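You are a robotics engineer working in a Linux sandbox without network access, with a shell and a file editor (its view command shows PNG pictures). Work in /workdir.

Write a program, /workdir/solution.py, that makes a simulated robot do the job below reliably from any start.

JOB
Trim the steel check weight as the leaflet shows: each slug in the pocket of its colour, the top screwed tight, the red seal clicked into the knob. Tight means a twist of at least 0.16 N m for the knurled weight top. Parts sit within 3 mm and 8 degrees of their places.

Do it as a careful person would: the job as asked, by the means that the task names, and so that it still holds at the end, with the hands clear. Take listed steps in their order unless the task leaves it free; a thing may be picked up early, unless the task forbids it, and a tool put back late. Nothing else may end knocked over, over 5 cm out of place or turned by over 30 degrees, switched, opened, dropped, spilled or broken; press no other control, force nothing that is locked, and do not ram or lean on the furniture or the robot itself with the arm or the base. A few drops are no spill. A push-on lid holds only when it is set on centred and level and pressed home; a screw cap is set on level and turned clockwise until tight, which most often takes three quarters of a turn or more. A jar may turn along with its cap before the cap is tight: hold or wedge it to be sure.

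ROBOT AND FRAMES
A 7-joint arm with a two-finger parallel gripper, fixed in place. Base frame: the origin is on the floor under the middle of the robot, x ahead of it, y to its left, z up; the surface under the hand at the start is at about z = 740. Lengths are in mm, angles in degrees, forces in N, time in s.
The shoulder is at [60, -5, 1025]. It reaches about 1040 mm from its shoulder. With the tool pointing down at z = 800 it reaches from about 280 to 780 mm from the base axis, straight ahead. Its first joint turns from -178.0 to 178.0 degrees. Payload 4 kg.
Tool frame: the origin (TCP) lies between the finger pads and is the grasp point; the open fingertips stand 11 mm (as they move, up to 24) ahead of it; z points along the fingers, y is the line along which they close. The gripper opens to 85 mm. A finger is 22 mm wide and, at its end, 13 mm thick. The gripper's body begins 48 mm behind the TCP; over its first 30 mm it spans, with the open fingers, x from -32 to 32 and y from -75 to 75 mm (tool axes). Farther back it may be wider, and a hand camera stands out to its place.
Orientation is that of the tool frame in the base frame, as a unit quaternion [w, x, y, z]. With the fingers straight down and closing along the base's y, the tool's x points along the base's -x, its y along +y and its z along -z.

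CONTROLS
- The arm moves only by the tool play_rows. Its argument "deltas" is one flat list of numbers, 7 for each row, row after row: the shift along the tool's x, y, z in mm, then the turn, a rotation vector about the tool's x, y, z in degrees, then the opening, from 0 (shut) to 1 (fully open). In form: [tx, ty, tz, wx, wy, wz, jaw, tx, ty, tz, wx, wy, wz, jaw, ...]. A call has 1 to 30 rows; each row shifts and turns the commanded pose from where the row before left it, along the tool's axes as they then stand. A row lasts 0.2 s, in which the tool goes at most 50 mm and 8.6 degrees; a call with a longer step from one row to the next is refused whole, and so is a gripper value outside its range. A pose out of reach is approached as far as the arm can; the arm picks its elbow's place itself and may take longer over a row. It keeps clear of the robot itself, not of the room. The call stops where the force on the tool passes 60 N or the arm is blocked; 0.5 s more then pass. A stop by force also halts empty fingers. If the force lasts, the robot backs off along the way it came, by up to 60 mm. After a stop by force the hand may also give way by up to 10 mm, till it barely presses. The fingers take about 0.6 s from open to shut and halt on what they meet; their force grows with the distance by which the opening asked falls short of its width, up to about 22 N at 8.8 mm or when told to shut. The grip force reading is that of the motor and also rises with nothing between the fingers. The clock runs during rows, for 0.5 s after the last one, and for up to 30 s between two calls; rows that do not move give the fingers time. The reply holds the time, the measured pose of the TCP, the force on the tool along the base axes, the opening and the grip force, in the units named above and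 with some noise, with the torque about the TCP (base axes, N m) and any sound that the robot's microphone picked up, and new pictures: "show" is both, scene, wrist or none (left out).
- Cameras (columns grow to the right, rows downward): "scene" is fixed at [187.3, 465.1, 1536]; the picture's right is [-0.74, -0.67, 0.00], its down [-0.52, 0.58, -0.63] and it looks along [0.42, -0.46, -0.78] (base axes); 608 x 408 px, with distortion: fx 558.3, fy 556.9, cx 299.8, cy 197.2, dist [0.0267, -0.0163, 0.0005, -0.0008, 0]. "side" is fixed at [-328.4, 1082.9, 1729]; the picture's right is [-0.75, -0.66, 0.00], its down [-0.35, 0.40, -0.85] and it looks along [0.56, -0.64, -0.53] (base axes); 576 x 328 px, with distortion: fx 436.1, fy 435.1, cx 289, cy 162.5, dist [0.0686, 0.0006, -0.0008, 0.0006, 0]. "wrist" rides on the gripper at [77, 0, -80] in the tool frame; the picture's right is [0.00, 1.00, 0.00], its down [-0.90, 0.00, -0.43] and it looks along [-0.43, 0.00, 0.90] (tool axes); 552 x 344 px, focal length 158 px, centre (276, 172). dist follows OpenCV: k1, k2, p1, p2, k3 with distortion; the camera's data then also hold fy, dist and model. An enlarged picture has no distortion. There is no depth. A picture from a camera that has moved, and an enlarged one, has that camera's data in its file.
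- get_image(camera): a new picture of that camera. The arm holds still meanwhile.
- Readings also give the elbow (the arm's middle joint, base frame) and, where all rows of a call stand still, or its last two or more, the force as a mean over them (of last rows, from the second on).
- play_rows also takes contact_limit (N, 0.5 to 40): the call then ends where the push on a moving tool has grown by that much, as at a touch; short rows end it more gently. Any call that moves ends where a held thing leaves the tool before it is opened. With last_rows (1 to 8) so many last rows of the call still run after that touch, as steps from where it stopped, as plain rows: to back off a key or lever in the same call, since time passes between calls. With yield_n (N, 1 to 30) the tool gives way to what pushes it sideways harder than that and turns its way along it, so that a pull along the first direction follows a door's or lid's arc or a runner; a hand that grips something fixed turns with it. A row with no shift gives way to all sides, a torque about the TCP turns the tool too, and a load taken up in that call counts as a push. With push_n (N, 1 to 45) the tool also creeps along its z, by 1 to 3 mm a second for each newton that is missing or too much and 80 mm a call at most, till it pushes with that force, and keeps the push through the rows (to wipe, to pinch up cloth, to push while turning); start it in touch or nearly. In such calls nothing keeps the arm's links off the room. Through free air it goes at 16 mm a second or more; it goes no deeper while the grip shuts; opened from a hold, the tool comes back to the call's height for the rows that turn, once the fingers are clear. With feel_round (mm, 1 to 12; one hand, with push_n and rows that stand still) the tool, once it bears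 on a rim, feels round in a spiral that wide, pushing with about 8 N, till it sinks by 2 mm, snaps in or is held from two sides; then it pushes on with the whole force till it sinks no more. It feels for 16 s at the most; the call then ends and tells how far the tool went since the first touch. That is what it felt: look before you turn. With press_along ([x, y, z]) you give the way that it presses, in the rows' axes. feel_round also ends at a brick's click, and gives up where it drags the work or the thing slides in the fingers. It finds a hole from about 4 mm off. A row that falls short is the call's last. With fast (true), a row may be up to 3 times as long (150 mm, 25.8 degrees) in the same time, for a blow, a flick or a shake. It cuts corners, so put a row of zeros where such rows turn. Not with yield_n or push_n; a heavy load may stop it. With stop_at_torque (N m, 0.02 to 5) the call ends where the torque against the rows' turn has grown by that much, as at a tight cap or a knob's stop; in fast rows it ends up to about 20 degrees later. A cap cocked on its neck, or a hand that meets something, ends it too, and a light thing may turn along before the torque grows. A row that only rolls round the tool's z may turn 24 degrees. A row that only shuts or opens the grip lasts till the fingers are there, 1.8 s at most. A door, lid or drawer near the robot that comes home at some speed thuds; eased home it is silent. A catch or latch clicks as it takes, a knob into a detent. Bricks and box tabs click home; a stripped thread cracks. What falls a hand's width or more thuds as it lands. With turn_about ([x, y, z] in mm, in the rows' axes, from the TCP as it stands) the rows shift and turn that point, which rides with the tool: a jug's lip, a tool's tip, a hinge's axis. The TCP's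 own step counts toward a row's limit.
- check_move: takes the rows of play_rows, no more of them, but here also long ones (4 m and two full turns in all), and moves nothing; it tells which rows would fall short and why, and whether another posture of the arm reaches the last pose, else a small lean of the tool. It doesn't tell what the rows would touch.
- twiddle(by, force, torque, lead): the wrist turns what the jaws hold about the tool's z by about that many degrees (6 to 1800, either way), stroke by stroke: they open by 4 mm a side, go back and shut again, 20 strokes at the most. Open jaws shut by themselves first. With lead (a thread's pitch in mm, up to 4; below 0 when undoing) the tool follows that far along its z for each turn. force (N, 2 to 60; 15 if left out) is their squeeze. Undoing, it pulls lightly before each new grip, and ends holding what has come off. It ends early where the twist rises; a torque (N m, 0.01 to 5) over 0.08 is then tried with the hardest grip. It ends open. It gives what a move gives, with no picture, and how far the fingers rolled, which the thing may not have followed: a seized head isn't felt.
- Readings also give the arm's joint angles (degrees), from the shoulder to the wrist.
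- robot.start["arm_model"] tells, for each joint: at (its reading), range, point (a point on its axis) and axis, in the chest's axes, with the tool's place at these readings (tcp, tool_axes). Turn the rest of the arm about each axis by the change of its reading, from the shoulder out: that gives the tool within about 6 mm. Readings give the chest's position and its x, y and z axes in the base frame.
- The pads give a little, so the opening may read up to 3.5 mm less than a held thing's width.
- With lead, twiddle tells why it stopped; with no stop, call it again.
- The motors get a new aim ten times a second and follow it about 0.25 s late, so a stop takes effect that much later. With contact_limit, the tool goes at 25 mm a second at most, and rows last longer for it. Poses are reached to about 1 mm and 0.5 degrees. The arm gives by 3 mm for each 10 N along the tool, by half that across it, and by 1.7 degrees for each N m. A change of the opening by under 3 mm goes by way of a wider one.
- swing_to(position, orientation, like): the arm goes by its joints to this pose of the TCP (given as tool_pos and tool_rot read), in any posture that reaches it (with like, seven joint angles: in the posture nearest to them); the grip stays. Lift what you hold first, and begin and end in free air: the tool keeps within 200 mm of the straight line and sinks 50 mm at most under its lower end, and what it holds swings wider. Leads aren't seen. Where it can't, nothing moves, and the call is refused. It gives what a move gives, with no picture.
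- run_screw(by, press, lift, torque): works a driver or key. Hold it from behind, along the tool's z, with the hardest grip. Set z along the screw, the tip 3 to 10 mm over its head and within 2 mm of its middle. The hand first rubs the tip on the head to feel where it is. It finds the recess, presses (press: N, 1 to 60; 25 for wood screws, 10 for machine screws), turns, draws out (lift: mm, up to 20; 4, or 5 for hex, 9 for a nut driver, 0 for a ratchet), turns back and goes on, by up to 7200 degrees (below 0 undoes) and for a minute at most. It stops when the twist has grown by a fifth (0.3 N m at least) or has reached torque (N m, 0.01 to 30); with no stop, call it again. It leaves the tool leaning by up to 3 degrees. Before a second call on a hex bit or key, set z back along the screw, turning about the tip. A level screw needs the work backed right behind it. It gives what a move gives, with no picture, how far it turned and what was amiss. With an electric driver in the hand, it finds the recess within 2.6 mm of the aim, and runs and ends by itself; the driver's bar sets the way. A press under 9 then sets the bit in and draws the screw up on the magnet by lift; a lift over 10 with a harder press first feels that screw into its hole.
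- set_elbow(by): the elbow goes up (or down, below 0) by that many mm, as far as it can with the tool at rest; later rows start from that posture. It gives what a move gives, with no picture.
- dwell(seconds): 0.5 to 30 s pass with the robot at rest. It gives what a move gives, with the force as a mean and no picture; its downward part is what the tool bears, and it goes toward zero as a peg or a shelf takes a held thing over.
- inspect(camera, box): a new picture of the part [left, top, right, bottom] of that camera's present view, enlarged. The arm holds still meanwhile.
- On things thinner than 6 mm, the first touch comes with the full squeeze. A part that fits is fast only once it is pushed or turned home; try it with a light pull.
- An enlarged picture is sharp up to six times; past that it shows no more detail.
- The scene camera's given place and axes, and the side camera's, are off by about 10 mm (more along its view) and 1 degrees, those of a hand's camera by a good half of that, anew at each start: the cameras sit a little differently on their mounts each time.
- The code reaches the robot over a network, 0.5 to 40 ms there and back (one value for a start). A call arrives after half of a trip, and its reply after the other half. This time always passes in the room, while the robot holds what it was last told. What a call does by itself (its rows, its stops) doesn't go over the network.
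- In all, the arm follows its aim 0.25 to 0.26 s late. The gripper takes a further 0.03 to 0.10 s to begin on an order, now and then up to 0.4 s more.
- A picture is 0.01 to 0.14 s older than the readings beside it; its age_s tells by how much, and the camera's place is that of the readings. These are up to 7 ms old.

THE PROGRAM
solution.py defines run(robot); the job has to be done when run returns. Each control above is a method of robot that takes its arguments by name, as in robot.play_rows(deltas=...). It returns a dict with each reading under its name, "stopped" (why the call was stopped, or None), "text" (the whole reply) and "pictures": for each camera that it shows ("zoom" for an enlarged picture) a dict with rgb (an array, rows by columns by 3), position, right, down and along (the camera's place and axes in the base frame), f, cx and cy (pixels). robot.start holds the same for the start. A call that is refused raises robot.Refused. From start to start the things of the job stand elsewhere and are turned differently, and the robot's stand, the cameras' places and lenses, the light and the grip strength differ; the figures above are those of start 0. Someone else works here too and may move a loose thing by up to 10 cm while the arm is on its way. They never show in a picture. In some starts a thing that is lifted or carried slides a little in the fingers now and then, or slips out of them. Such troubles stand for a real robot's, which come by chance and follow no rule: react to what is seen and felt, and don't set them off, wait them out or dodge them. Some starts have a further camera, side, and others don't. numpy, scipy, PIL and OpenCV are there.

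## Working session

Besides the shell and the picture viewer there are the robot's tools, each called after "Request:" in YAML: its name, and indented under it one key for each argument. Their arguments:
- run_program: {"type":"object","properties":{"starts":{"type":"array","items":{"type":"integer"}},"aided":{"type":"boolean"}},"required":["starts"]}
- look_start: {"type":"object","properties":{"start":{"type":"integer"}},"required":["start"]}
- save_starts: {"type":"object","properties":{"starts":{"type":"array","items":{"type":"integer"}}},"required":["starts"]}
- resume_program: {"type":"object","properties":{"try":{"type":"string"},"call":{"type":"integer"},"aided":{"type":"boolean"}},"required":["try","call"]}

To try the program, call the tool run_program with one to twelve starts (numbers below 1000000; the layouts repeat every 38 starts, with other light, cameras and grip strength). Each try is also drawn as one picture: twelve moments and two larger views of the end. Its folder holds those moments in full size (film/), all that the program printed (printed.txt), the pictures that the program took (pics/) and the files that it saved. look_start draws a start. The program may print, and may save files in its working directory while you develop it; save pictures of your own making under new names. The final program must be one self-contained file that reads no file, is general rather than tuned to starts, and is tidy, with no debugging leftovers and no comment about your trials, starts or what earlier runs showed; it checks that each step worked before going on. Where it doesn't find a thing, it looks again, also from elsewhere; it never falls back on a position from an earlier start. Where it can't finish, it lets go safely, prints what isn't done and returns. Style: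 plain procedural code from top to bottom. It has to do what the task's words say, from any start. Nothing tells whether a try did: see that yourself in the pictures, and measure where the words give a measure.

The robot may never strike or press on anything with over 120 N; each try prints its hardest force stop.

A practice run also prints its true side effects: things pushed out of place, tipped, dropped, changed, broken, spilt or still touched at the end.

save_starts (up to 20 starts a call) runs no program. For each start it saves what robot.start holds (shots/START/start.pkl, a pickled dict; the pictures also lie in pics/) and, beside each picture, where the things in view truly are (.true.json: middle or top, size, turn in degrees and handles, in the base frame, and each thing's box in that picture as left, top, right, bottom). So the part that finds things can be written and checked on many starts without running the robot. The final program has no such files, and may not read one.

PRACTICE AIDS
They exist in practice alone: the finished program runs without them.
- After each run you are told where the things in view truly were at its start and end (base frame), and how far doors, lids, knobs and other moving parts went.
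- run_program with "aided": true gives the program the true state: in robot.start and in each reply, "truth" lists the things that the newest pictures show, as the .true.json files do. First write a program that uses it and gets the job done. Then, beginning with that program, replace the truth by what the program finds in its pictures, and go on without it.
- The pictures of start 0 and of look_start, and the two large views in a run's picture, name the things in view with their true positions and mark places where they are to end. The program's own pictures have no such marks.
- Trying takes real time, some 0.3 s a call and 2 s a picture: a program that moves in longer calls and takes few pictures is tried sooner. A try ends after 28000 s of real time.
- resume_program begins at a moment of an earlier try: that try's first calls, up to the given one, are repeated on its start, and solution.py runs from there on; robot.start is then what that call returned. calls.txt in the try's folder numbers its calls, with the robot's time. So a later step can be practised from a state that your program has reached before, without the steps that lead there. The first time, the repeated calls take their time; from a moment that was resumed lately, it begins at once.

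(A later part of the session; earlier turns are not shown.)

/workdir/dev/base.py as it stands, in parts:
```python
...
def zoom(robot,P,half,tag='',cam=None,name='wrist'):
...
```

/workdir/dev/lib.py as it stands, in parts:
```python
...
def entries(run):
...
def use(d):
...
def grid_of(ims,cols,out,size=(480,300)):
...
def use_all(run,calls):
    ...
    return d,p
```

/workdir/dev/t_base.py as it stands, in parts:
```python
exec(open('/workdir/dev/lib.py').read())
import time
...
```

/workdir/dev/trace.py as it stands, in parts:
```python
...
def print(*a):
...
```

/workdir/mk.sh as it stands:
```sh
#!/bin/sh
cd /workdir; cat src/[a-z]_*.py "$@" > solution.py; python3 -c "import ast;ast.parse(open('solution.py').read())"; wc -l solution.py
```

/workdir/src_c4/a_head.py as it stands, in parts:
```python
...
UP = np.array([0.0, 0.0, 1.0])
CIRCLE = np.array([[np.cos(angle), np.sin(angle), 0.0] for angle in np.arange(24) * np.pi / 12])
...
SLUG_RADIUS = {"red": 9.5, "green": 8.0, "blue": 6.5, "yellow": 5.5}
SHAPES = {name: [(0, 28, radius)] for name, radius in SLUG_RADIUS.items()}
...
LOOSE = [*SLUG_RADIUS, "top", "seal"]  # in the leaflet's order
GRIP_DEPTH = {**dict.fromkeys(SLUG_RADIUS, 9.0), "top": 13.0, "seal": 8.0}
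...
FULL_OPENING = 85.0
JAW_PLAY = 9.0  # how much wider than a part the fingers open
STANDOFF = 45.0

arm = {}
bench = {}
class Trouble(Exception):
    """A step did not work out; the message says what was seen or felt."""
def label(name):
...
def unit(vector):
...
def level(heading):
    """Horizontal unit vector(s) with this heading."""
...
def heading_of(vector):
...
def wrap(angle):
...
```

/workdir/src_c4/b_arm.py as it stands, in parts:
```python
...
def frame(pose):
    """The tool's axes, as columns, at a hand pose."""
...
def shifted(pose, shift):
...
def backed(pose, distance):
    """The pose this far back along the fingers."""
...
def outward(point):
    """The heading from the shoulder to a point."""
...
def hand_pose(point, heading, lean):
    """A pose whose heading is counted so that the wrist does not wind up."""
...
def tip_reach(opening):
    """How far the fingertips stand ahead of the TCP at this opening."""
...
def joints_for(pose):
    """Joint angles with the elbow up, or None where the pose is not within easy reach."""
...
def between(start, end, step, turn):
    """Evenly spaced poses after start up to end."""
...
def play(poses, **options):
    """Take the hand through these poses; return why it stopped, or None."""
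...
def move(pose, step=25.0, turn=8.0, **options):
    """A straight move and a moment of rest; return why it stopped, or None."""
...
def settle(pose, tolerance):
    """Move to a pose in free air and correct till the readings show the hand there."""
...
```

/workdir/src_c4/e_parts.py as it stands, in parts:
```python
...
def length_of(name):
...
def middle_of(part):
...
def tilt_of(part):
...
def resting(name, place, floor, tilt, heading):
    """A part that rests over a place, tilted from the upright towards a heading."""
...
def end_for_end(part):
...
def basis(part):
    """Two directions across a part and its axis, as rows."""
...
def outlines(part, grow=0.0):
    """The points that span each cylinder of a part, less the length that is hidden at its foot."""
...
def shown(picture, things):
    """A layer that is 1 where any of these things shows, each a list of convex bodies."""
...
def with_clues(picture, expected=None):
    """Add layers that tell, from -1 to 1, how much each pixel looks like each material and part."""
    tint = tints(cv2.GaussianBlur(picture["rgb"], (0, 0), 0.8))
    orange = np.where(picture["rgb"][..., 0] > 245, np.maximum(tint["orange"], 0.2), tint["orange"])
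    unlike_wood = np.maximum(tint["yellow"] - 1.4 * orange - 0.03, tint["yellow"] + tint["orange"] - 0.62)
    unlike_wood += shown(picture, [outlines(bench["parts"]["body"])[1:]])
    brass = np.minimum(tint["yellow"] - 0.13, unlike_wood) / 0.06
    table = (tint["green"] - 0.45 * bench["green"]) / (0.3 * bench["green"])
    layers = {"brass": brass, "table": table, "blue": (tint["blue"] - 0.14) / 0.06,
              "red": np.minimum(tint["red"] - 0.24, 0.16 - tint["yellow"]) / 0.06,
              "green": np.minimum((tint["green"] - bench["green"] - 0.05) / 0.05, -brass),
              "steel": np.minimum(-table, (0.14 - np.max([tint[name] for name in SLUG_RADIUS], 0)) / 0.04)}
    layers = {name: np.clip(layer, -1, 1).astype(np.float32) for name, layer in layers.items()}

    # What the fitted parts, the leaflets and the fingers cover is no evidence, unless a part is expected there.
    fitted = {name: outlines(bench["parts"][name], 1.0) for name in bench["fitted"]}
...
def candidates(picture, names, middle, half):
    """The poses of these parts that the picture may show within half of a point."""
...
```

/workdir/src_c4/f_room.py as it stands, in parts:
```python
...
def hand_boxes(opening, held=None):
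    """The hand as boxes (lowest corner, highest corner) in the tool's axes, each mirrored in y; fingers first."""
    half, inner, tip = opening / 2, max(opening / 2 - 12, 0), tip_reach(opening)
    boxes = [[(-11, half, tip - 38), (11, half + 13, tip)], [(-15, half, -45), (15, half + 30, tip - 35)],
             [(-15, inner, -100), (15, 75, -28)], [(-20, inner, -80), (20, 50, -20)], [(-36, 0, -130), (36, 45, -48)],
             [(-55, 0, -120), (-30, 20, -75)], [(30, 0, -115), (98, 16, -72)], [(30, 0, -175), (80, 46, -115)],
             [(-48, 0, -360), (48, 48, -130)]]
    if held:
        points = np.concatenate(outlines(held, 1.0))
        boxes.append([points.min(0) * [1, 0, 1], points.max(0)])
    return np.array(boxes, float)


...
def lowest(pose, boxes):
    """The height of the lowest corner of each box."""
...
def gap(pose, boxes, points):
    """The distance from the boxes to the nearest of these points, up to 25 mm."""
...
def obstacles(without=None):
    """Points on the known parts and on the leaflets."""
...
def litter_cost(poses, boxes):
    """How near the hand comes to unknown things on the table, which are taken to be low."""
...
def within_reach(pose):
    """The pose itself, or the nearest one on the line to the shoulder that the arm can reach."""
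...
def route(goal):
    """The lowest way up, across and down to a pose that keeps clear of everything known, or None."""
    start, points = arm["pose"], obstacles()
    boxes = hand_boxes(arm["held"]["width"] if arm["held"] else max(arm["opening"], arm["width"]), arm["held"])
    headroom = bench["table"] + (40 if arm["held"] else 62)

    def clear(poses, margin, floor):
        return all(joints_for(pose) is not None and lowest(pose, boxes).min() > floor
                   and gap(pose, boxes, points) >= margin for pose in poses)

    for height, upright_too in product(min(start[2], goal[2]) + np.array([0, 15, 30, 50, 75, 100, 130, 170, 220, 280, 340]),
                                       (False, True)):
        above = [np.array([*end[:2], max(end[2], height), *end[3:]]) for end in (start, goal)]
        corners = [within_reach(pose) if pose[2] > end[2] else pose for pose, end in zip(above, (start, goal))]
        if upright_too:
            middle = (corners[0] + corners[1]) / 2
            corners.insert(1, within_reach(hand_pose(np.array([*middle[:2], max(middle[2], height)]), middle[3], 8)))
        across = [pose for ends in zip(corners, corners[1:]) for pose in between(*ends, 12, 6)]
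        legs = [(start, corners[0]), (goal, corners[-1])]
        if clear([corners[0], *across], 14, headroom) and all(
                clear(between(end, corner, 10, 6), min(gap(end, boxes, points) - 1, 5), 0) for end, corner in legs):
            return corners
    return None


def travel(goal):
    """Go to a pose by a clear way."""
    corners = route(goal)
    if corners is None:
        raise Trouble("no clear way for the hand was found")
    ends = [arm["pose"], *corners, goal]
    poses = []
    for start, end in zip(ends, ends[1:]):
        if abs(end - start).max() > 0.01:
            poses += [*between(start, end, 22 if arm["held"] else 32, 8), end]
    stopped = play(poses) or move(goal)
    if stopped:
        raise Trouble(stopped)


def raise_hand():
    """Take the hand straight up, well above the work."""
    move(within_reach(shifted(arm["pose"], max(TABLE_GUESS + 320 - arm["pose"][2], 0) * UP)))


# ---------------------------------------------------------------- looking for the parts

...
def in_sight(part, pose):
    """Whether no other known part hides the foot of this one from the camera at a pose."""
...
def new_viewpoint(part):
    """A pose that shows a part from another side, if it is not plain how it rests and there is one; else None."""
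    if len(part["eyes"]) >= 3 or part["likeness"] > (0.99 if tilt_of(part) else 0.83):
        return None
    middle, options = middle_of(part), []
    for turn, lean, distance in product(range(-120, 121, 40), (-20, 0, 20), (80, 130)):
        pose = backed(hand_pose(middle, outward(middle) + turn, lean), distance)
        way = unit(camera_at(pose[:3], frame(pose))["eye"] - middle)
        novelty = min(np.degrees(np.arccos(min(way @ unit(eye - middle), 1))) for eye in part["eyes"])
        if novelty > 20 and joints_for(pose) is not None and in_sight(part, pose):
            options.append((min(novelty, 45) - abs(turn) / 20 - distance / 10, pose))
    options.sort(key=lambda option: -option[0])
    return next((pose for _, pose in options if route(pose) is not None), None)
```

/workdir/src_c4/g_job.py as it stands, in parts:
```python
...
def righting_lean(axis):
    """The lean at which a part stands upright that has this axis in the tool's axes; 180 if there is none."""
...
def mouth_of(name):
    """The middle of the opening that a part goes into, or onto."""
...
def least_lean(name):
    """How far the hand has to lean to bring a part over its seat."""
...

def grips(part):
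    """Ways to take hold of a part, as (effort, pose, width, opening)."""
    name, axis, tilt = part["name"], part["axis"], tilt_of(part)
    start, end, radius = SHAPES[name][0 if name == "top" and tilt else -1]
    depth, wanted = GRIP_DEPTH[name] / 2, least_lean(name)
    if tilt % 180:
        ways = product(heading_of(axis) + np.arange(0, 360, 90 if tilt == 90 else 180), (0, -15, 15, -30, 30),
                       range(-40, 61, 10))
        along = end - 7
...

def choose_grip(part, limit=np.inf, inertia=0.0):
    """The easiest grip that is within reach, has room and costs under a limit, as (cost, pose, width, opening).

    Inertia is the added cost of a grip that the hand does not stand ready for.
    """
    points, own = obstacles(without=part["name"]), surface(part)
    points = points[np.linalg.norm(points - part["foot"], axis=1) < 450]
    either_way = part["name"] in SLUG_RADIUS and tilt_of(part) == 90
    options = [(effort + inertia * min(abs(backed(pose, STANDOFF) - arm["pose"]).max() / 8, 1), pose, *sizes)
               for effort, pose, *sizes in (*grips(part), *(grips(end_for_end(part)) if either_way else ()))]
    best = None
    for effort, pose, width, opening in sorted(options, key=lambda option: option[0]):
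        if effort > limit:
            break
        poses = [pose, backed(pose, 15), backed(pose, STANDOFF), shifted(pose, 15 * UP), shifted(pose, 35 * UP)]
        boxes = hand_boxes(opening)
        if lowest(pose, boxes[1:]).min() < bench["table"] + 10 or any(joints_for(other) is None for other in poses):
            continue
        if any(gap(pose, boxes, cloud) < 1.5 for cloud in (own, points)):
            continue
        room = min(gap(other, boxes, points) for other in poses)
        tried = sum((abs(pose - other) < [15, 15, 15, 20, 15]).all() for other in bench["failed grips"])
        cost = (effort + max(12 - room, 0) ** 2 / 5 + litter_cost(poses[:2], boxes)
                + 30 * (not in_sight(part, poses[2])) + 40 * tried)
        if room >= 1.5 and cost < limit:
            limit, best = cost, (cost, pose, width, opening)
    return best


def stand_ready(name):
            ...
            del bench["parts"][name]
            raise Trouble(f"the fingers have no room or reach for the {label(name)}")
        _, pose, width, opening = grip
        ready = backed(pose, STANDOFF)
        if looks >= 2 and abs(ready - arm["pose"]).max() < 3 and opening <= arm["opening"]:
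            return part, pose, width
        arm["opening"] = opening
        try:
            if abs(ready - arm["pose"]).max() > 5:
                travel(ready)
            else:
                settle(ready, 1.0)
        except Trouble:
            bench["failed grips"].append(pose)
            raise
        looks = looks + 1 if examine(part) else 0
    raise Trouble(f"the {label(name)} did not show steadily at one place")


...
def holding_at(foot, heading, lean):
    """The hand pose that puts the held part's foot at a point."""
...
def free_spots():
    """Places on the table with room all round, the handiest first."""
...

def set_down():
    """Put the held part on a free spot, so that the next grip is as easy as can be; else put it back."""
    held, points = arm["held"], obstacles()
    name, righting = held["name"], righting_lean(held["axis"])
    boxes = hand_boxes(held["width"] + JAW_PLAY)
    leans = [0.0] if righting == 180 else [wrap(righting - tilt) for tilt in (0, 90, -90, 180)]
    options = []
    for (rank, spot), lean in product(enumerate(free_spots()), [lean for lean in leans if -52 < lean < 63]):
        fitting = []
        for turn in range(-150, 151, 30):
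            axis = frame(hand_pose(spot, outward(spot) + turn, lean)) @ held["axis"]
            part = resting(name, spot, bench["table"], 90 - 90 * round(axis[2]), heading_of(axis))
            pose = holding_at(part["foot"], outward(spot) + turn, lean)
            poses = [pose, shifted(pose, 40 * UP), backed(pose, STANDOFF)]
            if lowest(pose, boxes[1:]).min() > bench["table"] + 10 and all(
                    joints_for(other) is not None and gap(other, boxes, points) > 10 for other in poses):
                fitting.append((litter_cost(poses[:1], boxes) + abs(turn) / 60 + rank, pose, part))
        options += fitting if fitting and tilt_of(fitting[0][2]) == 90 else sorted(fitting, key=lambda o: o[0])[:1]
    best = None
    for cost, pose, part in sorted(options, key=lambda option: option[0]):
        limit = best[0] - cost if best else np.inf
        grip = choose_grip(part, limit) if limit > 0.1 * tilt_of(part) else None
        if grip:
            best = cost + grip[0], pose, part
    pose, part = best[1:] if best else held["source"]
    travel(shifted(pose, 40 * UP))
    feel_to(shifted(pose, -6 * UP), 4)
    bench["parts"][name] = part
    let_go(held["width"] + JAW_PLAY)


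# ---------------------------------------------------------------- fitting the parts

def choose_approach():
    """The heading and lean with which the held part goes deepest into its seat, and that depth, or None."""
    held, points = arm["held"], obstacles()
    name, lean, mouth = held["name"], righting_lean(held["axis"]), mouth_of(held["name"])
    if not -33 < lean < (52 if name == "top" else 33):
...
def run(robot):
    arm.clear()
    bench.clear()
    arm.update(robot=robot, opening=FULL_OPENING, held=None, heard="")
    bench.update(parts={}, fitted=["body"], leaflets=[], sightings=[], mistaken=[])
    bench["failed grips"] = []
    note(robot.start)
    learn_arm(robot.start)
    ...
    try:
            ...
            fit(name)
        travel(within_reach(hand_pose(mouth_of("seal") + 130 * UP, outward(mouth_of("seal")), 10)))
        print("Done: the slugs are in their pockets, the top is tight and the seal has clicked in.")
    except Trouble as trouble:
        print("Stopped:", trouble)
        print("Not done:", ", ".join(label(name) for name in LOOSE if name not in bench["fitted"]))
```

```bash
cd /workdir && cat > t.py <<'E'
from dev.ed import *
sub('e','''    brass = np.minimum(tint["yellow"] - 0.13, unlike_wood) / 0.06
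''','''    walls = [outlines(bench["parts"][name], 1.0)[0] for name in ("body", "top") if name in bench["parts"]]
    mirror = shown(picture, [[wall] for wall in walls]) - shown(picture, [[wall[-2 * len(CIRCLE):]] for wall in walls])
    brass = np.minimum(tint["yellow"] - 0.13 - 0.16 * mirror, unlike_wood) / 0.06  # mirror images are paler
''')
sub('f','''             [(-48, 0, -360), (48, 48, -130)]]''','''             [(-48, 0, -200), (48, 48, -130)], [(-62, 0, -400), (62, 62, -200)]]''')
sub('f','''    for height, upright_too in product(min(start[2], goal[2]) + np.array([0, 15, 30, 50, 75, 100, 130, 170, 220, 280, 340]),
                                       (False, True)):
''','''    if not clear([goal], 1, bench["table"]):
        return None
    for rise, upright_too in product((0, 15, 30, 50, 75, 100, 130, 170, 220, 280, 340), (False, True)):
        height = min(start[2], goal[2]) + rise
''')
cut('f','def travel(goal):','def raise_hand','''def travel(goal):
    """Go to a pose by a clear way, feeling the way down to it."""
    corners = route(goal)
    if corners is None:
        raise Trouble("no clear way for the hand was found")
    poses = []
    for start, end in zip([arm["pose"], *corners], corners):
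        if abs(end - start).max() > 0.01:
            poses += [*between(start, end, 22 if arm["held"] else 32, 8), end]
    stopped = play(poses) or move(goal, step=8.0, contact_limit=15)
    if stopped:
        bench["failed poses"].append(goal)
        raise Trouble(stopped)


def times_failed(pose):
    """How often the hand has had trouble at or near a pose since it last picked something up."""
    return sum((abs(pose - other) < [15, 15, 15, 20, 15]).all() for other in bench["failed poses"])


''')
sub('f','''        if novelty > 20 and joints_for(pose) is not None and in_sight(part, pose):
''','''        if novelty > 20 and joints_for(pose) is not None and in_sight(part, pose) and not times_failed(pose):
''')
sub('f','''    return next((pose for _, pose in options if route(pose) is not None), None)
''','''    boxes, points = hand_boxes(max(arm["opening"], arm["width"])), obstacles()
    return next((pose for _, pose in options if gap(pose, boxes, points) > 15 and route(pose) is not None), None)
''')
sub('g','''        tried = sum((abs(pose - other) < [15, 15, 15, 20, 15]).all() for other in bench["failed grips"])
''','')
sub('g','''+ 40 * tried)''','''+ 40 * (times_failed(pose) + times_failed(poses[2])))''')
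sub('g','''        try:
            if abs(ready - arm["pose"]).max() > 5:
                travel(ready)
            else:
                settle(ready, 1.0)
        except Trouble:
            bench["failed grips"].append(pose)
            raise
''','''        if abs(ready - arm["pose"]).max() > 5:
            travel(ready)
        else:
            settle(ready, 1.0)
''')
sub('f','''    if corners is None:
        raise Trouble("no clear way for the hand was found")
    poses = []
''','''    if corners is None:
        bench["failed poses"].append(goal)
        raise Trouble("no clear way for the hand was found")
    poses = []
''')
import re
s=open('src/g_job.py').read().replace('failed grips','failed poses'); open('src/g_job.py','w').write(s)
s=open('dev/lib.py').read().replace('failed grips','failed poses'); open('dev/lib.py','w').write(s)

# grips: shift first, then lift off the floor; count how well the pads cover the part
cut('g','def grips(part):','def choose_grip','''def purchase(pose, points, width):
    """How far inside the edges of the finger pads the best covered of these points lies."""
    local = (points - pose[:3]) @ frame(pose)
    return np.minimum(11 - abs(local[:, 0]), tip_reach(width) - local[:, 2]).max()


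def grips(part):
    """Ways to take hold of a part, as (effort, pose, width, opening)."""
    name, axis, tilt = part["name"], part["axis"], tilt_of(part)
    start, end, radius = SHAPES[name][0 if name == "top" and tilt else -1]
    depth, wanted = GRIP_DEPTH[name] / 2, least_lean(name)
    if tilt % 180:
        ways = product(heading_of(axis) + np.arange(0, 360, 90 if tilt == 90 else 180), (0, -15, 15, -30, 30),
                       range(-40, 61, 10))
        along = end - 7
    else:
        ways = product(range(0, 360, 15), (0,), (-40, -30, -20, -10, 0, 5, 10, 15, 20, 30, 40, 50, 60))
        along = start + depth if tilt else end - depth
    core = part["foot"] + np.arange(start + 3, end - 2.5, 1.0)[:, None] * axis
    for heading, skew, lean in ways:
        square = frame([0, 0, 0, heading, lean])
        endwise = abs(square[:, 1] @ axis) > 0.5
        if endwise and skew:
            continue
        width = length_of(name) if endwise else 2 * radius
        hold = middle_of(part) if endwise else part["foot"] + along * axis
        righting = righting_lean(square.T @ axis)
        regrips = (not -42 < righting < 62) + (not -132 < righting < 152)  # by way of lying, of being moved
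        effort = (0.25 * min(abs(righting - wanted), 60) + 12 * regrips + 6 * (wanted > 0 and righting < wanted - 1)
                  + 0.3 * abs(skew))
        centred = backed(hand_pose(hold, heading + skew, lean), tip_reach(width) - depth)
        effort += abs(centred[3] - outward(centred)) / 50
        for aside in (0, -4, 4, -8, 8):
            pose = shifted(centred, aside * frame(centred)[:, 0])
            pose[2] += max(part["floor"] + FLOOR_GAP - lowest(pose, hand_boxes(width)[:1])[0], 0)
            cover = purchase(pose, hold[None] if endwise else core, width)
            for spare in (JAW_PLAY, 5) if cover > 1.5 else ():
                yield (effort + 0.7 * abs(aside) + 2 * (JAW_PLAY - spare) + 6 * max(3.5 - cover, 0), pose,
                       width, min(width + spare + 0.35 * abs(skew), FULL_OPENING))


''')
sub('a','STANDOFF = 45.0\n','STANDOFF = 45.0  # how far short of a grip the hand stands to look\nFLOOR_GAP = 1.7  # between the fingertips and what a part rests on\n')
E
python3 t.py && sed -i 's/            cover = purchase/            margin = purchase/; s/if cover > 1.5/if margin > 1.5/; s/3.5 - cover, 0/3.5 - margin, 0/' src/g_job.py && cat > t.py <<'E'
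exec(open('dev/lib.py').read())
import time
for run,c,name in (('026_start27',274,'blue'),('026_start27',301,'blue'),('026_start27',336,'blue'),('026_start24',220,'yellow'),('026_start24',249,'yellow'),('026_start22',397,'seal'),('026_start24',145,'green')):
    d,p=use_all(run,c)
    part=bench['parts'][name]; t=time.time()
    g=choose_grip(part); pose=g[1]; ax=frame(pose)
    print(run,c,name,'cost %.1f'%g[0],pose,g[2:],'ends',ax.T@(part['foot']-pose[:3]),ax.T@(part['foot']+length_of(name)*part['axis']-pose[:3]),'%.1f s'%(time.time()-t))
d,p=use_all('026_start27',360)
for d in [d for d in entries('026_start27') if 345<d['calls']<402]:
    p=use(d); pc=with_clues(p); c=np.array([532,192,746.5])
    for part in candidates(pc,['blue','yellow','seal'],c,60):
        if np.linalg.norm(middle_of(part)-c)<30: print(d['calls'],'    ',part['name'],middle_of(part),tilt_of(part),round(part['likeness'],2))
d,p=use_all('026_start27',360)
part=resting('blue',[532,192],740,90,5); bench['parts']['blue']=part
print(choose_grip(part))
E
python3 t.py
```

```text
026_start27 274 blue cost 30.4 [530.26 237.15 767.9   47.34 -30.  ] (13.0, 27.25) ends [-12.27  -5.44  31.89] [11.15  1.81 18.37] 0.3 s
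026_start27 301 blue cost 31.9 [525.1  240.08 767.16  56.38 -10.  ] (13.0, 22.0) ends [-6.63 -0.   22.23] [20.95 -0.   17.37] 0.6 s
026_start27 336 blue cost 29.1 [552.83 215.56 767.9   65.25 -30.  ] (13.0, 32.5) ends [10.55  3.5  18.72] [-10.45 -10.5   30.84] 0.2 s
026_start24 220 yellow cost 22.8 [481.95 223.18 766.2  -64.25  50.  ] (11.0, 20.0) ends [ 7.74  0.   40.42] [-10.26   0.    18.97] 0.3 s
026_start24 249 yellow cost 145.2 [496.21 210.6  763.87 -87.48  60.  ] (11.0, 30.5) ends [ 3.19 10.5  40.97] [-8.94 -3.5  19.97] 3.5 s
026_start22 397 seal cost 35.8 [ 59.44 622.31 767.89  30.   -30.  ] (16, 25.0) ends [ 2.83 -0.   11.05] [11.33 -0.   25.77] 0.2 s
026_start24 145 green cost 9.4 [611.14 -75.16 763.87  84.78  60.  ] (16.0, 25.0) ends [-8.24 -0.   16.18] [ 5.76  0.   40.42] 0.2 s
360      blue [533.65 193.4  746.42] 90 0.67
360      yellow [534.47 193.43 745.42] 90 0.69
384      blue [533.47 192.92 746.42] 90 0.71
384      yellow [533.9  192.54 745.42] 90 0.65
400      yellow [542.17 193.93 753.92] 0 0.24
None
```

```bash
cd /workdir && cat > t.py <<'E'
from dev.ed import *
sub('g','''    core = part["foot"] + np.arange(start + 3, end - 2.5, 1.0)[:, None] * axis
''','''    core = part["foot"] + np.arange(start + 3, end - 2.5, 1.0)[:, None] * axis
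    disc = middle_of(part) + (SHAPES[name][0][2] - 3) * CIRCLE @ basis(part)
''')
sub('g','hold[None] if endwise else core','disc if endwise else core')
exec(open('dev/lib.py').read())
import time
d,p=use_all('026_start27',360)
body=bench['parts']['body']['foot']
for name in ('blue','yellow','red'):
  r=SLUG_RADIUS[name]
  for a in range(0,360,45):
    for k in ('red','green','blue','yellow','seal','top'):
        if k not in bench['fitted']: bench['parts'].pop(k,None)
    part=resting(name,body+level(a)*(45+r),740,90,a+90); old=bench['parts'].get(name); bench['parts'][name]=part
    t=time.time(); g=choose_grip(part); print(name,a,g and (round(g[0]),g[1],g[2:]),'%.1f'%(time.time()-t))
E
python3 t.py
```

```text
blue 0 (73, array([601.08, 140.17, 767.51,  -0.  , -20.  ]), (28, 37.0)) 4.5
blue 45 (76, array([579.24, 183.83, 767.51,  45.  , -20.  ]), (28, 37.0)) 4.6
blue 90 (61, array([535.58, 201.92, 767.51,  90.  , -20.  ]), (28, 37.0)) 3.5
blue 135 (62, array([491.91, 183.83, 767.51, 135.  , -20.  ]), (28, 37.0)) 3.6
blue 180 None 4.4
blue 225 (62, array([ 491.91,   96.51,  767.51, -135.  ,  -20.  ]), (28, 37.0)) 4.4
blue 270 (61, array([535.58,  78.43, 767.51, -90.  , -20.  ]), (28, 37.0)) 3.2
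blue 315 (61, array([579.24,  96.51, 767.51, -45.  , -20.  ]), (28, 37.0)) 3.8
yellow 0 (143, array([596.32, 140.17, 767.51,  -0.  , -20.  ]), (28, 37.0)) 4.3
yellow 45 (90, array([578.53, 183.12, 767.51,  45.  , -20.  ]), (28, 37.0)) 4.2
yellow 90 (74, array([535.58, 200.92, 767.51,  90.  , -20.  ]), (28, 37.0)) 3.0
yellow 135 (75, array([492.62, 183.12, 767.51, 135.  , -20.  ]), (28, 37.0)) 3.0
yellow 180 None 4.1
yellow 225 (76, array([ 492.62,   97.22,  767.51, -135.  ,  -20.  ]), (28, 37.0)) 4.0
yellow 270 (75, array([535.58,  79.43, 767.51, -90.  , -20.  ]), (28, 37.0)) 2.7
yellow 315 (74, array([578.53,  97.22, 767.51, -45.  , -20.  ]), (28, 37.0)) 3.4
red 0 (52, array([604.08, 140.17, 767.51,  -0.  , -20.  ]), (28, 37.0)) 4.4
red 45 (57, array([584.02, 188.61, 767.51,  45.  , -20.  ]), (28, 37.0)) 4.6
red 90 (49, array([535.58, 211.08, 767.52,  90.  , -30.  ]), (28, 37.0)) 3.0
red 135 (49, array([485.43, 190.31, 767.52, -45.  ,  30.  ]), (28, 37.0)) 3.0
red 180 None 4.5
red 225 (51, array([487.14,  91.73, 767.51,  45.  ,  20.  ]), (28, 37.0)) 4.2
red 270 (49, array([535.58,  69.26, 767.52,  90.  ,  30.  ]), (28, 37.0)) 2.7
red 315 (48, array([585.72,  90.03, 767.52, -45.  , -30.  ]), (28, 37.0)) 3.4
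```

```bash
cd /workdir && cat > t.py <<'E'
from dev.ed import *
cut('g','def set_down():','# ---------------------------------------------------------------- fitting','''def set_down():
    """Put the held part on a free spot, so that the next grip is as easy as can be; else put it back."""
    held, points = arm["held"], obstacles()
    name, righting = held["name"], righting_lean(held["axis"])
    boxes = hand_boxes(held["width"] + JAW_PLAY)
    leans = [0.0] if righting == 180 else []
    for tilt in (0, 90, -90, 180) if righting != 180 else ():
        lean = wrap(righting - tilt)
        if abs(lean - np.clip(lean, -40, 60)) < (20 if tilt % 180 else 5):  # it settles by the rest
            leans.append(np.clip(lean, -40, 60))
    options = []
    for (rank, spot), lean in product(enumerate(free_spots()), leans):
        fitting = []
        for turn in range(-150, 151, 30):
            axis = frame(hand_pose(spot, outward(spot) + turn, lean)) @ held["axis"]
            part = resting(name, spot, bench["table"], 90 - 90 * round(axis[2]), heading_of(axis))
            pose = holding_at(part["foot"], outward(spot) + turn, lean)
            pose[2] += max(bench["table"] - lowest(pose, boxes[:1])[0], 0)
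            poses = [pose, shifted(pose, 40 * UP), backed(pose, STANDOFF)]
            if lowest(pose, boxes[1:]).min() > bench["table"] + 8 and all(
                    joints_for(other) is not None and gap(other, boxes, points) > 10 for other in poses):
                fitting.append((litter_cost(poses[:1], boxes) + abs(turn) / 60 + rank, pose, part))
        options += fitting if fitting and tilt_of(fitting[0][2]) == 90 else sorted(fitting, key=lambda o: o[0])[:1]
    best = None
    for cost, pose, part in sorted(options, key=lambda option: option[0]):
        limit = best[0] - cost if best else np.inf
        grip = choose_grip(part, limit) if limit > 0.1 * tilt_of(part) else None
        if grip:
            best = cost + grip[0], pose, part
    pose, part = best[1:] if best else held["source"]
    travel(shifted(pose, 40 * UP))
    feel_to(shifted(pose, -8 * UP), 4)
    bench["parts"][name] = part
    let_go(held["width"] + JAW_PLAY)


''')
sub('g','''        travel(within_reach(hand_pose(mouth_of("seal") + 130 * UP, outward(mouth_of("seal")), 10)))
        print("Done: the slugs are in their pockets, the top is tight and the seal has clicked in.")
    except Trouble as trouble:
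        print("Stopped:", trouble)
        print("Not done:", ", ".join(label(name) for name in LOOSE if name not in bench["fitted"]))''','''        print("Done: the slugs are in their pockets, the top is tight and the seal has clicked in.")
    except Trouble as trouble:
        print("Stopped:", trouble)
        print("Not done:", ", ".join(label(name) for name in LOOSE if name not in bench["fitted"]))
    try:
        raise_hand()
    except Trouble as trouble:
        print("The hand could not be raised:", trouble)
''')
exec(open('dev/lib.py').read())
import time
# simulate the regrip chain for resting parts
d,p=use_all('026_start22',397)
def travel(g): arm['pose']=g; arm['at']=g[:3]
def feel_to(*a): pass
def let_go(*a): arm['held']=None
def chain(part):
    name=part['name']; out=[]
    for _ in range(5):
        bench['parts'][name]=part
        g=choose_grip(part)
        if g is None: out.append('NO GRIP'); break
        pose=g[1]; ax=frame(pose); del bench['parts'][name]
        if name in SLUG_RADIUS and part['axis']@ax[:,2]>0: part=end_for_end(part)
        foot,axis=ax.T@(part['foot']-pose[:3]),ax.T@part['axis']
        axis=unit(axis*([0,1,0] if abs(axis[1])>0.7 else [1,0,1])); foot[1]=-axis[1]*length_of(name)/2
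        arm['held']={'name':name,'foot':foot,'axis':axis,'width':g[2],'source':(pose,part)}; arm['at']=pose[:3]
        out.append('t%d L%d r%d'%(tilt_of(part),pose[4],righting_lean(axis)))
        a=choose_approach()
        if a: out.append('IN %.1f'%a[2]); break
        set_down(); part=bench['parts'][name]; out.append('down L%d'%arm['pose'][4])
    arm['held']=None; bench['parts'].pop(name,None)
    return out
bench['parts'].pop('seal')
for tilt in (180,90,56):
    for h in range(0,360 if tilt%180 else 1,45):
        t=time.time(); print(tilt,h,chain(resting('seal',[57,620],740,tilt,h)),'%.0f s'%(time.time()-t))
E
python3 t.py
```

```text
180 0 ['t180 L-30 r150', 'down L60', 't90 L-40 r50', 'down L50', 't0 L0 r0', 'IN 7.0'] 4 s
90 0 ['t90 L-30 r60', 'down L60', 't0 L0 r0', 'IN 7.0'] 2 s
90 45 ['t90 L-30 r59', 'down L60', 't0 L0 r0', 'IN 7.0'] 2 s
90 90 ['t90 L-10 r80', 'down L-10', 't90 L60 r-30', 'down L-30', 't0 L0 r0', 'IN 7.0'] 5 s
90 135 ['t90 L-30 r60', 'down L60', 't0 L0 r0', 'IN 7.0'] 3 s
90 180 ['t90 L50 r-40', 'down L-40', 't0 L0 r0', 'IN 7.0'] 1 s
90 225 ['t90 L50 r-40', 'down L-40', 't0 L0 r0', 'IN 7.0'] 1 s
90 270 ['t90 L-10 r-100', 'down L-10', 't90 L60 r-30', 'down L-30', 't0 L0 r0', 'IN 7.0'] 5 s
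90 315 ['t90 L50 r-40', 'down L-40', 't0 L0 r0', 'IN 7.0'] 1 s
56 0 ['t56 L40 r-16', 'IN 3.5'] 0 s
56 45 ['t56 L-20 r36', 'down L36', 't0 L0 r0', 'IN 7.0'] 1 s
56 90 ['t56 L-10 r46', 'down L46', 't0 L0 r0', 'IN 7.0'] 1 s
56 135 ['t56 L-20 r36', 'down L36', 't0 L0 r0', 'IN 7.0'] 1 s
56 180 ['t56 L50 r-6', 'IN 6.0'] 0 s
56 225 ['t56 L40 r-16', 'IN 3.5'] 0 s
56 270 ['t56 L20 r-36', 'down L-36', 't0 L0 r0', 'IN 7.0'] 1 s
56 315 ['t56 L40 r-16', 'IN 3.5'] 0 s
```

```bash
cd /workdir && cat > t.py <<'E'
from dev.ed import *
sub('g','''            pose[2] += max(bench["table"] - lowest(pose, boxes[:1])[0], 0)
''','''            fall = max(bench["table"] - lowest(pose, boxes[:1])[0], 0)  # where the fingers touch first
            pose[2] += fall
''')
sub('g','''abs(turn) / 60 + rank, pose, part))''','''abs(turn) / 60 + rank + fall, pose, part))''')
E
python3 t.py; ./mk.sh dev/trace.py dev/drop.py
```

```text
1558 solution.py
```

Request:
run_program:
  starts: [22,23,24,27,28,31]
  aided: true

```text
start 22: the program ran to its end; ended at 1237 s after 1546 calls; force stops 0; side effects: trim seal on the floor; picture: runs/027_start22/film.png
truly, at the start (base frame, mm): red tipped slug middle [409.0, 560.0, 754.0], turned 114.0 degrees; blue tipped slug middle [169.0, 692.0, 754.0], turned -138.0 degrees; green tipped slug middle [265.0, 577.0, 754.0], turned -117.0 degrees; yellow tipped slug middle [337.0, 700.0, 754.0], turned -103.0 degrees; knurled weight top middle [346.0, 385.0, 768.0], turned 83.0 degrees; red seal middle [196.0, 727.0, 748.0], turned -153.0 degrees; red plug middle [413.0, -110.0, 747.0], turned 135.0 degrees
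truly, at the end (base frame, mm): red tipped slug middle [314.0, 531.0, 834.0], turned 118.0 degrees; blue tipped slug middle [333.0, 512.0, 834.0], turned -145.0 degrees; green tipped slug middle [314.0, 495.0, 834.0], turned -141.0 degrees; yellow tipped slug middle [297.0, 512.0, 834.0], turned 169.0 degrees; knurled weight top middle [315.0, 513.0, 852.0], turned 154.0 degrees; red seal middle [859.0, 598.0, 8.0], turned -31.0 degrees; check weight body middle [315.0, 513.0, 788.0], turned -45.0 degrees; slug holder middle [216.0, 626.0, 747.0], turned -45.0 degrees; check weight leaflet middle [504.0, 719.0, 873.0], turned -48.0 degrees
Trying the green slug again: dropped on purpose
Trying the yellow slug again: dropped on purpose
Trying the yellow slug again: the yellow slug has left the fingers
Trying the top again: dropped on purpose
The top was screwed on by 3.0 turns, to 0.41 N m.
Trying the seal again: dropped on purpose
Trying the seal again: the seal was not found
Trying the seal again: the seal was not found
Trying the seal again: the seal was not found
Trying the seal again: the seal was not found
Trying the seal again: the seal was not found
Trying the seal again: the seal was not found
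Trying the seal again: the seal was not found
Trying the seal again: the seal was not found
Trying the seal again: the seal was not found
Trying the seal again: the seal was not found
Trying the seal again: the seal was not found
Trying the seal again: the seal was not found
Trying the seal again: the seal was not found
Trying the seal again: the seal was not found
Trying the seal again: the seal was not found
Trying the seal again: the seal was not found
Trying the seal again: the seal was not found
Trying the seal again: the seal was not found
Trying the seal again: the seal was not found
Stopped: the seal could not be fitted
Not done: seal

start 23: the program ran to its end; ended at 1754 s after 2087 calls; force stops 0; side effects: none; picture: runs/027_start23/film.png
truly, at the start (base frame, mm): red tipped slug middle [484.0, 362.0, 754.0], turned -78.0 degrees; blue tipped slug middle [446.0, 354.0, 754.0], turned 106.0 degrees; green tipped slug middle [552.0, 51.0, 754.0], turned 177.0 degrees; yellow tipped slug middle [653.0, 106.0, 754.0], turned -12.0 degrees; knurled weight top middle [482.0, -49.0, 768.0], turned 23.0 degrees; red seal middle [621.0, 370.0, 748.0], turned -32.0 degrees; check weight body middle [535.0, 140.0, 788.0], turned -90.0 degrees
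truly, at the end (base frame, mm): red tipped slug middle [548.0, 153.0, 834.0], turned -105.0 degrees; blue tipped slug middle [548.0, 127.0, 834.0], turned 77.0 degrees; green tipped slug middle [523.0, 128.0, 834.0], turned -175.0 degrees; yellow tipped slug middle [522.0, 153.0, 834.0], turned -9.0 degrees; knurled weight top middle [607.0, -46.0, 776.0], turned -36.0 degrees; red seal middle [621.0, 370.0, 748.0], turned -32.0 degrees; power bank middle [725.0, -200.0, 748.0], turned -78.0 degrees; check weight leaflet middle [806.0, 106.0, 873.0], turned -86.0 degrees; torch middle [915.0, -200.0, 762.0], turned -18.0 degrees; check weight body middle [535.0, 140.0, 788.0], turned -90.0 degrees
Trying the green slug again: dropped on purpose
Trying the yellow slug again: dropped on purpose
Trying the top again: dropped on purpose
Trying the top again: the top did not show steadily at one place
Trying the top again: the top was not found
Trying the top again: the fingers have no room or reach for the top
Trying the top again: the top was not found
Trying the top again: the top did not show steadily at one place
Trying the top again: the top was not found
Trying the top again: the top was not found
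Trying the top again: the arm fell short
Trying the top again: the arm fell short
Trying the top again: the arm fell short
Trying the top again: the arm fell short
Trying the top again: the arm fell short
Trying the top again: the arm fell short
Trying the top again: the arm fell short
Trying the top again: the arm fell short
Trying the top again: the arm fell short
Trying the top again: the arm fell short
Trying the top again: the arm fell short
Trying the top again: the arm fell short
Stopped: the top could not be fitted
Not done: top, seal

start 24: the program ran to its end; ended at 895 s after 1207 calls; force stops 0; side effects: trim green on the floor; picture: runs/027_start24/film.png
truly, at the start (base frame, mm): red tipped slug middle [535.0, 225.0, 754.0], turned -9.0 degrees; blue tipped slug middle [397.0, 372.0, 754.0], turned 17.0 degrees; green tipped slug middle [438.0, 97.0, 754.0], turned 60.0 degrees; yellow tipped slug middle [488.0, 244.0, 754.0], turned -129.0 degrees; knurled weight top middle [497.0, 13.0, 768.0], turned -154.0 degrees; red seal middle [510.0, -61.0, 748.0], turned 105.0 degrees; pan carrier middle [475.0, 505.0, 748.0], turned -85.0 degrees; slug holder middle [545.0, 290.0, 747.0], turned -90.0 degrees; check weight body middle [535.0, 140.0, 788.0], turned -90.0 degrees
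truly, at the end (base frame, mm): red tipped slug middle [548.0, 152.0, 834.0], turned -38.0 degrees; blue tipped slug middle [397.0, 372.0, 754.0], turned 17.0 degrees; green tipped slug middle [258.0, -102.0, 8.0], turned -47.0 degrees; yellow tipped slug middle [488.0, 244.0, 754.0], turned -129.0 degrees; knurled weight top middle [497.0, 13.0, 768.0], turned -154.0 degrees; red seal middle [510.0, -61.0, 748.0], turned 105.0 degrees; check weight body middle [535.0, 140.0, 788.0], turned -90.0 degrees; check weight leaflet middle [777.0, 81.0, 873.0], turned -89.0 degrees; slug holder middle [545.0, 290.0, 747.0], turned -90.0 degrees
Trying the green slug again: dropped on purpose
Trying the green slug again: the green slug was not found
Trying the green slug again: the green slug was not found
Trying the green slug again: the green slug was not found
Trying the green slug again: the green slug was not found
Trying the green slug again: the green slug was not found
Trying the green slug again: the green slug was not found
Trying the green slug again: the green slug was not found
Trying the green slug again: the green slug was not found
Trying the green slug again: the green slug was not found
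Trying the green slug again: the green slug was not found
Trying the green slug again: the green slug was not found
Trying the green slug again: the green slug was not found
Trying the green slug again: the green slug was not found
Trying the green slug again: the green slug was not found
Trying the green slug again: the green slug was not found
Trying the green slug again: the green slug was not found
Trying the green slug again: the green slug was not found
Trying the green slug again: the green slug was not found
Trying the green slug again: the green slug was not found
Stopped: the green slug could not be fitted
Not done: green slug, blue slug, yellow slug, top, seal

start 27: the program ran to its end; ended at 1027 s after 805 calls; force stops 0; side effects: none; picture: runs/027_start27/film.png
truly, at the start (base frame, mm): red tipped slug middle [661.0, 164.0, 754.0], turned 36.0 degrees; blue tipped slug middle [510.0, 220.0, 754.0], turned -85.0 degrees; green tipped slug middle [524.0, 350.0, 754.0], turned 73.0 degrees; yellow tipped slug middle [612.0, 184.0, 754.0], turned 30.0 degrees; knurled weight top middle [555.0, -102.0, 768.0], turned -1.0 degrees; red seal middle [528.0, 30.0, 748.0], turned 67.0 degrees; power bank middle [725.0, -200.0, 748.0], turned -78.0 degrees; red plug middle [165.0, -370.0, 747.0], turned 90.0 degrees
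truly, at the end (base frame, mm): red tipped slug middle [548.0, 153.0, 834.0], turned 8.0 degrees; blue tipped slug middle [547.0, 127.0, 834.0], turned -104.0 degrees; green tipped slug middle [523.0, 127.0, 834.0], turned 116.0 degrees; yellow tipped slug middle [522.0, 153.0, 834.0], turned 4.0 degrees; knurled weight top middle [535.0, 140.0, 852.0], turned 94.0 degrees; red seal middle [535.0, 140.0, 882.0], turned 103.0 degrees; check weight body middle [535.0, 140.0, 788.0], turned -90.0 degrees; slug holder middle [545.0, 290.0, 747.0], turned -90.0 degrees; check weight leaflet middle [800.0, 124.0, 873.0], turned -88.0 degrees
Trying the green slug again: dropped on purpose
Trying the green slug again: the fingers met something at the green slug
Trying the green slug again: the green slug has left the fingers
Trying the green slug again: the fingers shut to 0 mm at the green slug
Trying the green slug again: no clear way for the hand was found
Trying the blue slug again: the blue slug has left the fingers
Trying the yellow slug again: dropped on purpose
Trying the top again: dropped on purpose
The top was screwed on by 3.0 turns, to 0.48 N m.
Trying the seal again: dropped on purpose
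Done: the slugs are in their pockets, the top is tight and the seal has clicked in.

start 28: the program ran to its end; ended at 863 s after 1200 calls; force stops 0; side effects: trim green on the floor; picture: runs/027_start28/film.png
truly, at the start (base frame, mm): red tipped slug middle [557.0, 131.0, 754.0], turned 105.0 degrees; blue tipped slug middle [605.0, 426.0, 754.0], turned 84.0 degrees; green tipped slug middle [509.0, 268.0, 754.0], turned 63.0 degrees; yellow tipped slug middle [749.0, 196.0, 754.0], turned -156.0 degrees; knurled weight top middle [520.0, 51.0, 768.0], turned -26.0 degrees; red seal middle [620.0, 270.0, 748.0], turned 170.0 degrees; check weight body middle [635.0, 190.0, 788.0], turned -90.0 degrees
truly, at the end (base frame, mm): red tipped slug middle [647.0, 203.0, 834.0], turned 109.0 degrees; blue tipped slug middle [605.0, 426.0, 754.0], turned 84.0 degrees; green tipped slug middle [203.0, -188.0, 8.0], turned -62.0 degrees; yellow tipped slug middle [749.0, 196.0, 754.0], turned -156.0 degrees; knurled weight top middle [520.0, 51.0, 768.0], turned -26.0 degrees; red seal middle [620.0, 270.0, 748.0], turned 170.0 degrees; check weight body middle [635.0, 190.0, 788.0], turned -90.0 degrees; slug holder middle [645.0, 340.0, 747.0], turned -90.0 degrees; check weight leaflet middle [914.0, 158.0, 873.0], turned -88.0 degrees
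Trying the green slug again: dropped on purpose
Trying the green slug again: the green slug was not found
Trying the green slug again: the green slug was not found
Trying the green slug again: the green slug was not found
Trying the green slug again: the green slug was not found
Trying the green slug again: the green slug was not found
Trying the green slug again: the green slug was not found
Trying the green slug again: the green slug was not found
Trying the green slug again: the green slug was not found
Trying the green slug again: the green slug was not found
Trying the green slug again: the green slug was not found
Trying the green slug again: the green slug was not found
Trying the green slug again: the green slug was not found
Trying the green slug again: the green slug was not found
Trying the green slug again: the green slug was not found
Trying the green slug again: the green slug was not found
Trying the green slug again: the green slug was not found
Trying the green slug again: the green slug was not found
Trying the green slug again: the green slug was not found
Trying the green slug again: the green slug was not found
Stopped: the green slug could not be fitted
Not done: green slug, blue slug, yellow slug, top, seal

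start 31: the program ran to its end; ended at 128 s after 125 calls; force stops 0; side effects: none; picture: runs/027_start31/film.png
truly, at the start (base frame, mm): red tipped slug middle [185.0, 558.0, 754.0], turned -88.0 degrees; blue tipped slug middle [270.0, 473.0, 754.0], turned -117.0 degrees; green tipped slug middle [313.0, 436.0, 754.0], turned 78.0 degrees; yellow tipped slug middle [242.0, 822.0, 754.0], turned 167.0 degrees; knurled weight top middle [435.0, 507.0, 768.0], turned 175.0 degrees; red seal middle [430.0, 640.0, 748.0], turned -80.0 degrees; check weight body middle [315.0, 583.0, 788.0], turned -45.0 degrees
truly, at the end (base frame, mm): red tipped slug middle [185.0, 558.0, 754.0], turned -88.0 degrees; blue tipped slug middle [270.0, 473.0, 754.0], turned -117.0 degrees; green tipped slug middle [313.0, 436.0, 754.0], turned 78.0 degrees; yellow tipped slug middle [242.0, 822.0, 754.0], turned 167.0 degrees; knurled weight top middle [435.0, 507.0, 768.0], turned 175.0 degrees; red seal middle [430.0, 640.0, 748.0], turned -80.0 degrees; red plug middle [414.0, -39.0, 747.0], turned 135.0 degrees
Looking for the body again: the pockets could not be seen from enough sides
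Looking for the body again: the pockets could not be seen from enough sides
Looking for the body again: the pockets could not be seen from enough sides
Stopped: the weight's body was not found
Not done: red slug, green slug, blue slug, yellow slug, top, seal
```

```bash
cd /workdir; cat runs/027_start31/log.txt | cut -c1-200; python3 - <<'E'
exec(open('dev/lib.py').read())
fs=sorted(glob.glob('runs/027_start31/pics/*zoom.png'))
print(len(fs))
grid_of([cv2.imread(f) for f in fs[6:14]],4,'v/a.png',(400,250))
E
grep -n "fell short" -B6 runs/027_start23/log.txt | cut -c1-170 | head -40
```

```text
[ 37.3 c32] >> Looking for the body again: the pockets could not be seen from enough sides
[ 73.9 c65] >> Looking for the body again: the pockets could not be seen from enough sides
[108.1 c98] >> Looking for the body again: the pockets could not be seen from enough sides
[126.6 c124] >> Stopped: the weight's body was not found
[126.6 c124] >> Not done: red slug, green slug, blue slug, yellow slug, top, seal
[128.3 c125] end
60
409-[1609.2 c1966]   see seal mid [620.8 370.7 748.6] ax [0.0, 0.0, 1.0] q 0.86 n6 err [-0.2  0.7  0.6] tilt 0
410-[1609.2 c1966]   see top mid [608.9 -46.5 776.1] ax [-0.71, -0.7, 0.0] q 0.49 n6 err [ 1.9 -0.5  0.1] tilt 90
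411-[1616.1 c1974]   see seal mid [620.4 370.5 748.6] ax [0.0, 0.0, 1.0] q 0.82 n6 err [-0.6  0.5  0.6] tilt 0
412-[1616.1 c1974]   see top mid [619.4 -40.6 776.1] ax [0.98, -0.19, 0.0] q 0.37 n5 err [12.4  5.4  0.1] tilt 90
413-[1621.2 c1982]   see seal mid [620.8 369.9 748.6] ax [0.0, 0.0, 1.0] q 0.87 n6 err [-0.2 -0.1  0.6] tilt 0
414-[1621.2 c1982]   see top mid [607.8 -45.8 776.1] ax [-0.62, -0.78, 0.0] q 0.46 n6 err [0.8 0.2 0.1] tilt 90
415:[1625.6 c1983] >> Trying the top again: the arm fell short
--
423-[1660.3 c2029]   see seal mid [620.6 370.8 748.6] ax [0.0, 0.0, 1.0] q 0.86 n6 err [-0.4  0.8  0.6] tilt 0
424-[1660.3 c2029]   see top mid [620.6 -44.6 776.1] ax [0.86, -0.51, 0.0] q 0.40 n6 err [13.6  1.4  0.1] tilt 90
425-[1667.1 c2037]   see seal mid [620.4 370.3 748.6] ax [0.0, 0.0, 1.0] q 0.83 n6 err [-0.6  0.3  0.6] tilt 0
426-[1667.1 c2037]   see top mid [619.4 -40.5 776.1] ax [0.98, -0.21, 0.0] q 0.37 n6 err [12.4  5.5  0.1] tilt 90
427-[1672.0 c2045]   see seal mid [620.8 370.2 748.6] ax [0.0, 0.0, 1.0] q 0.87 n6 err [-0.2  0.2  0.6] tilt 0
428-[1677.4 c2048]   see top mid [ 749.4 -189.5  776.1] ax [0.21, -0.98, 0.0] q 0.36 n2 err [ 142.4 -143.5    0.1] tilt 90
429:[1680.1 c2049] >> Trying the top again: the arm fell short
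430-[1684.2 c2052]   proud top None
431:[1687.5 c2053] >> Trying the top again: the arm fell short
432-[1691.6 c2056]   proud top None
433:[1695.4 c2057] >> Trying the top again: the arm fell short
434-[1699.9 c2060]   proud top None
435:[1703.6 c2061] >> Trying the top again: the arm fell short
436-[1707.9 c2064]   proud top None
437:[1712.2 c2065] >> Trying the top again: the arm fell short
438-[1717.2 c2068]   proud top None
439:[1720.7 c2069] >> Trying the top again: the arm fell short
440-[1724.6 c2072]   proud top None
441:[1728.1 c2073] >> Trying the top again: the arm fell short
442-[1732.0 c2076]   proud top None
443:[1735.9 c2077] >> Trying the top again: the arm fell short
444-[1739.8 c2080]   proud top None
445-[1748.3 c2083]   see top mid [ 748.6 -197.7  776.1] ax [-0.21, 0.98, 0.0] q 0.36 n3 err [ 141.6 -151.7    0.1] tilt 90
446:[1750.4 c2084] >> Trying the top again: the arm fell short
447:[1751.2 c2085] >> Trying the top again: the arm fell short
448:[1751.9 c2086] >> Trying the top again: the arm fell short
```

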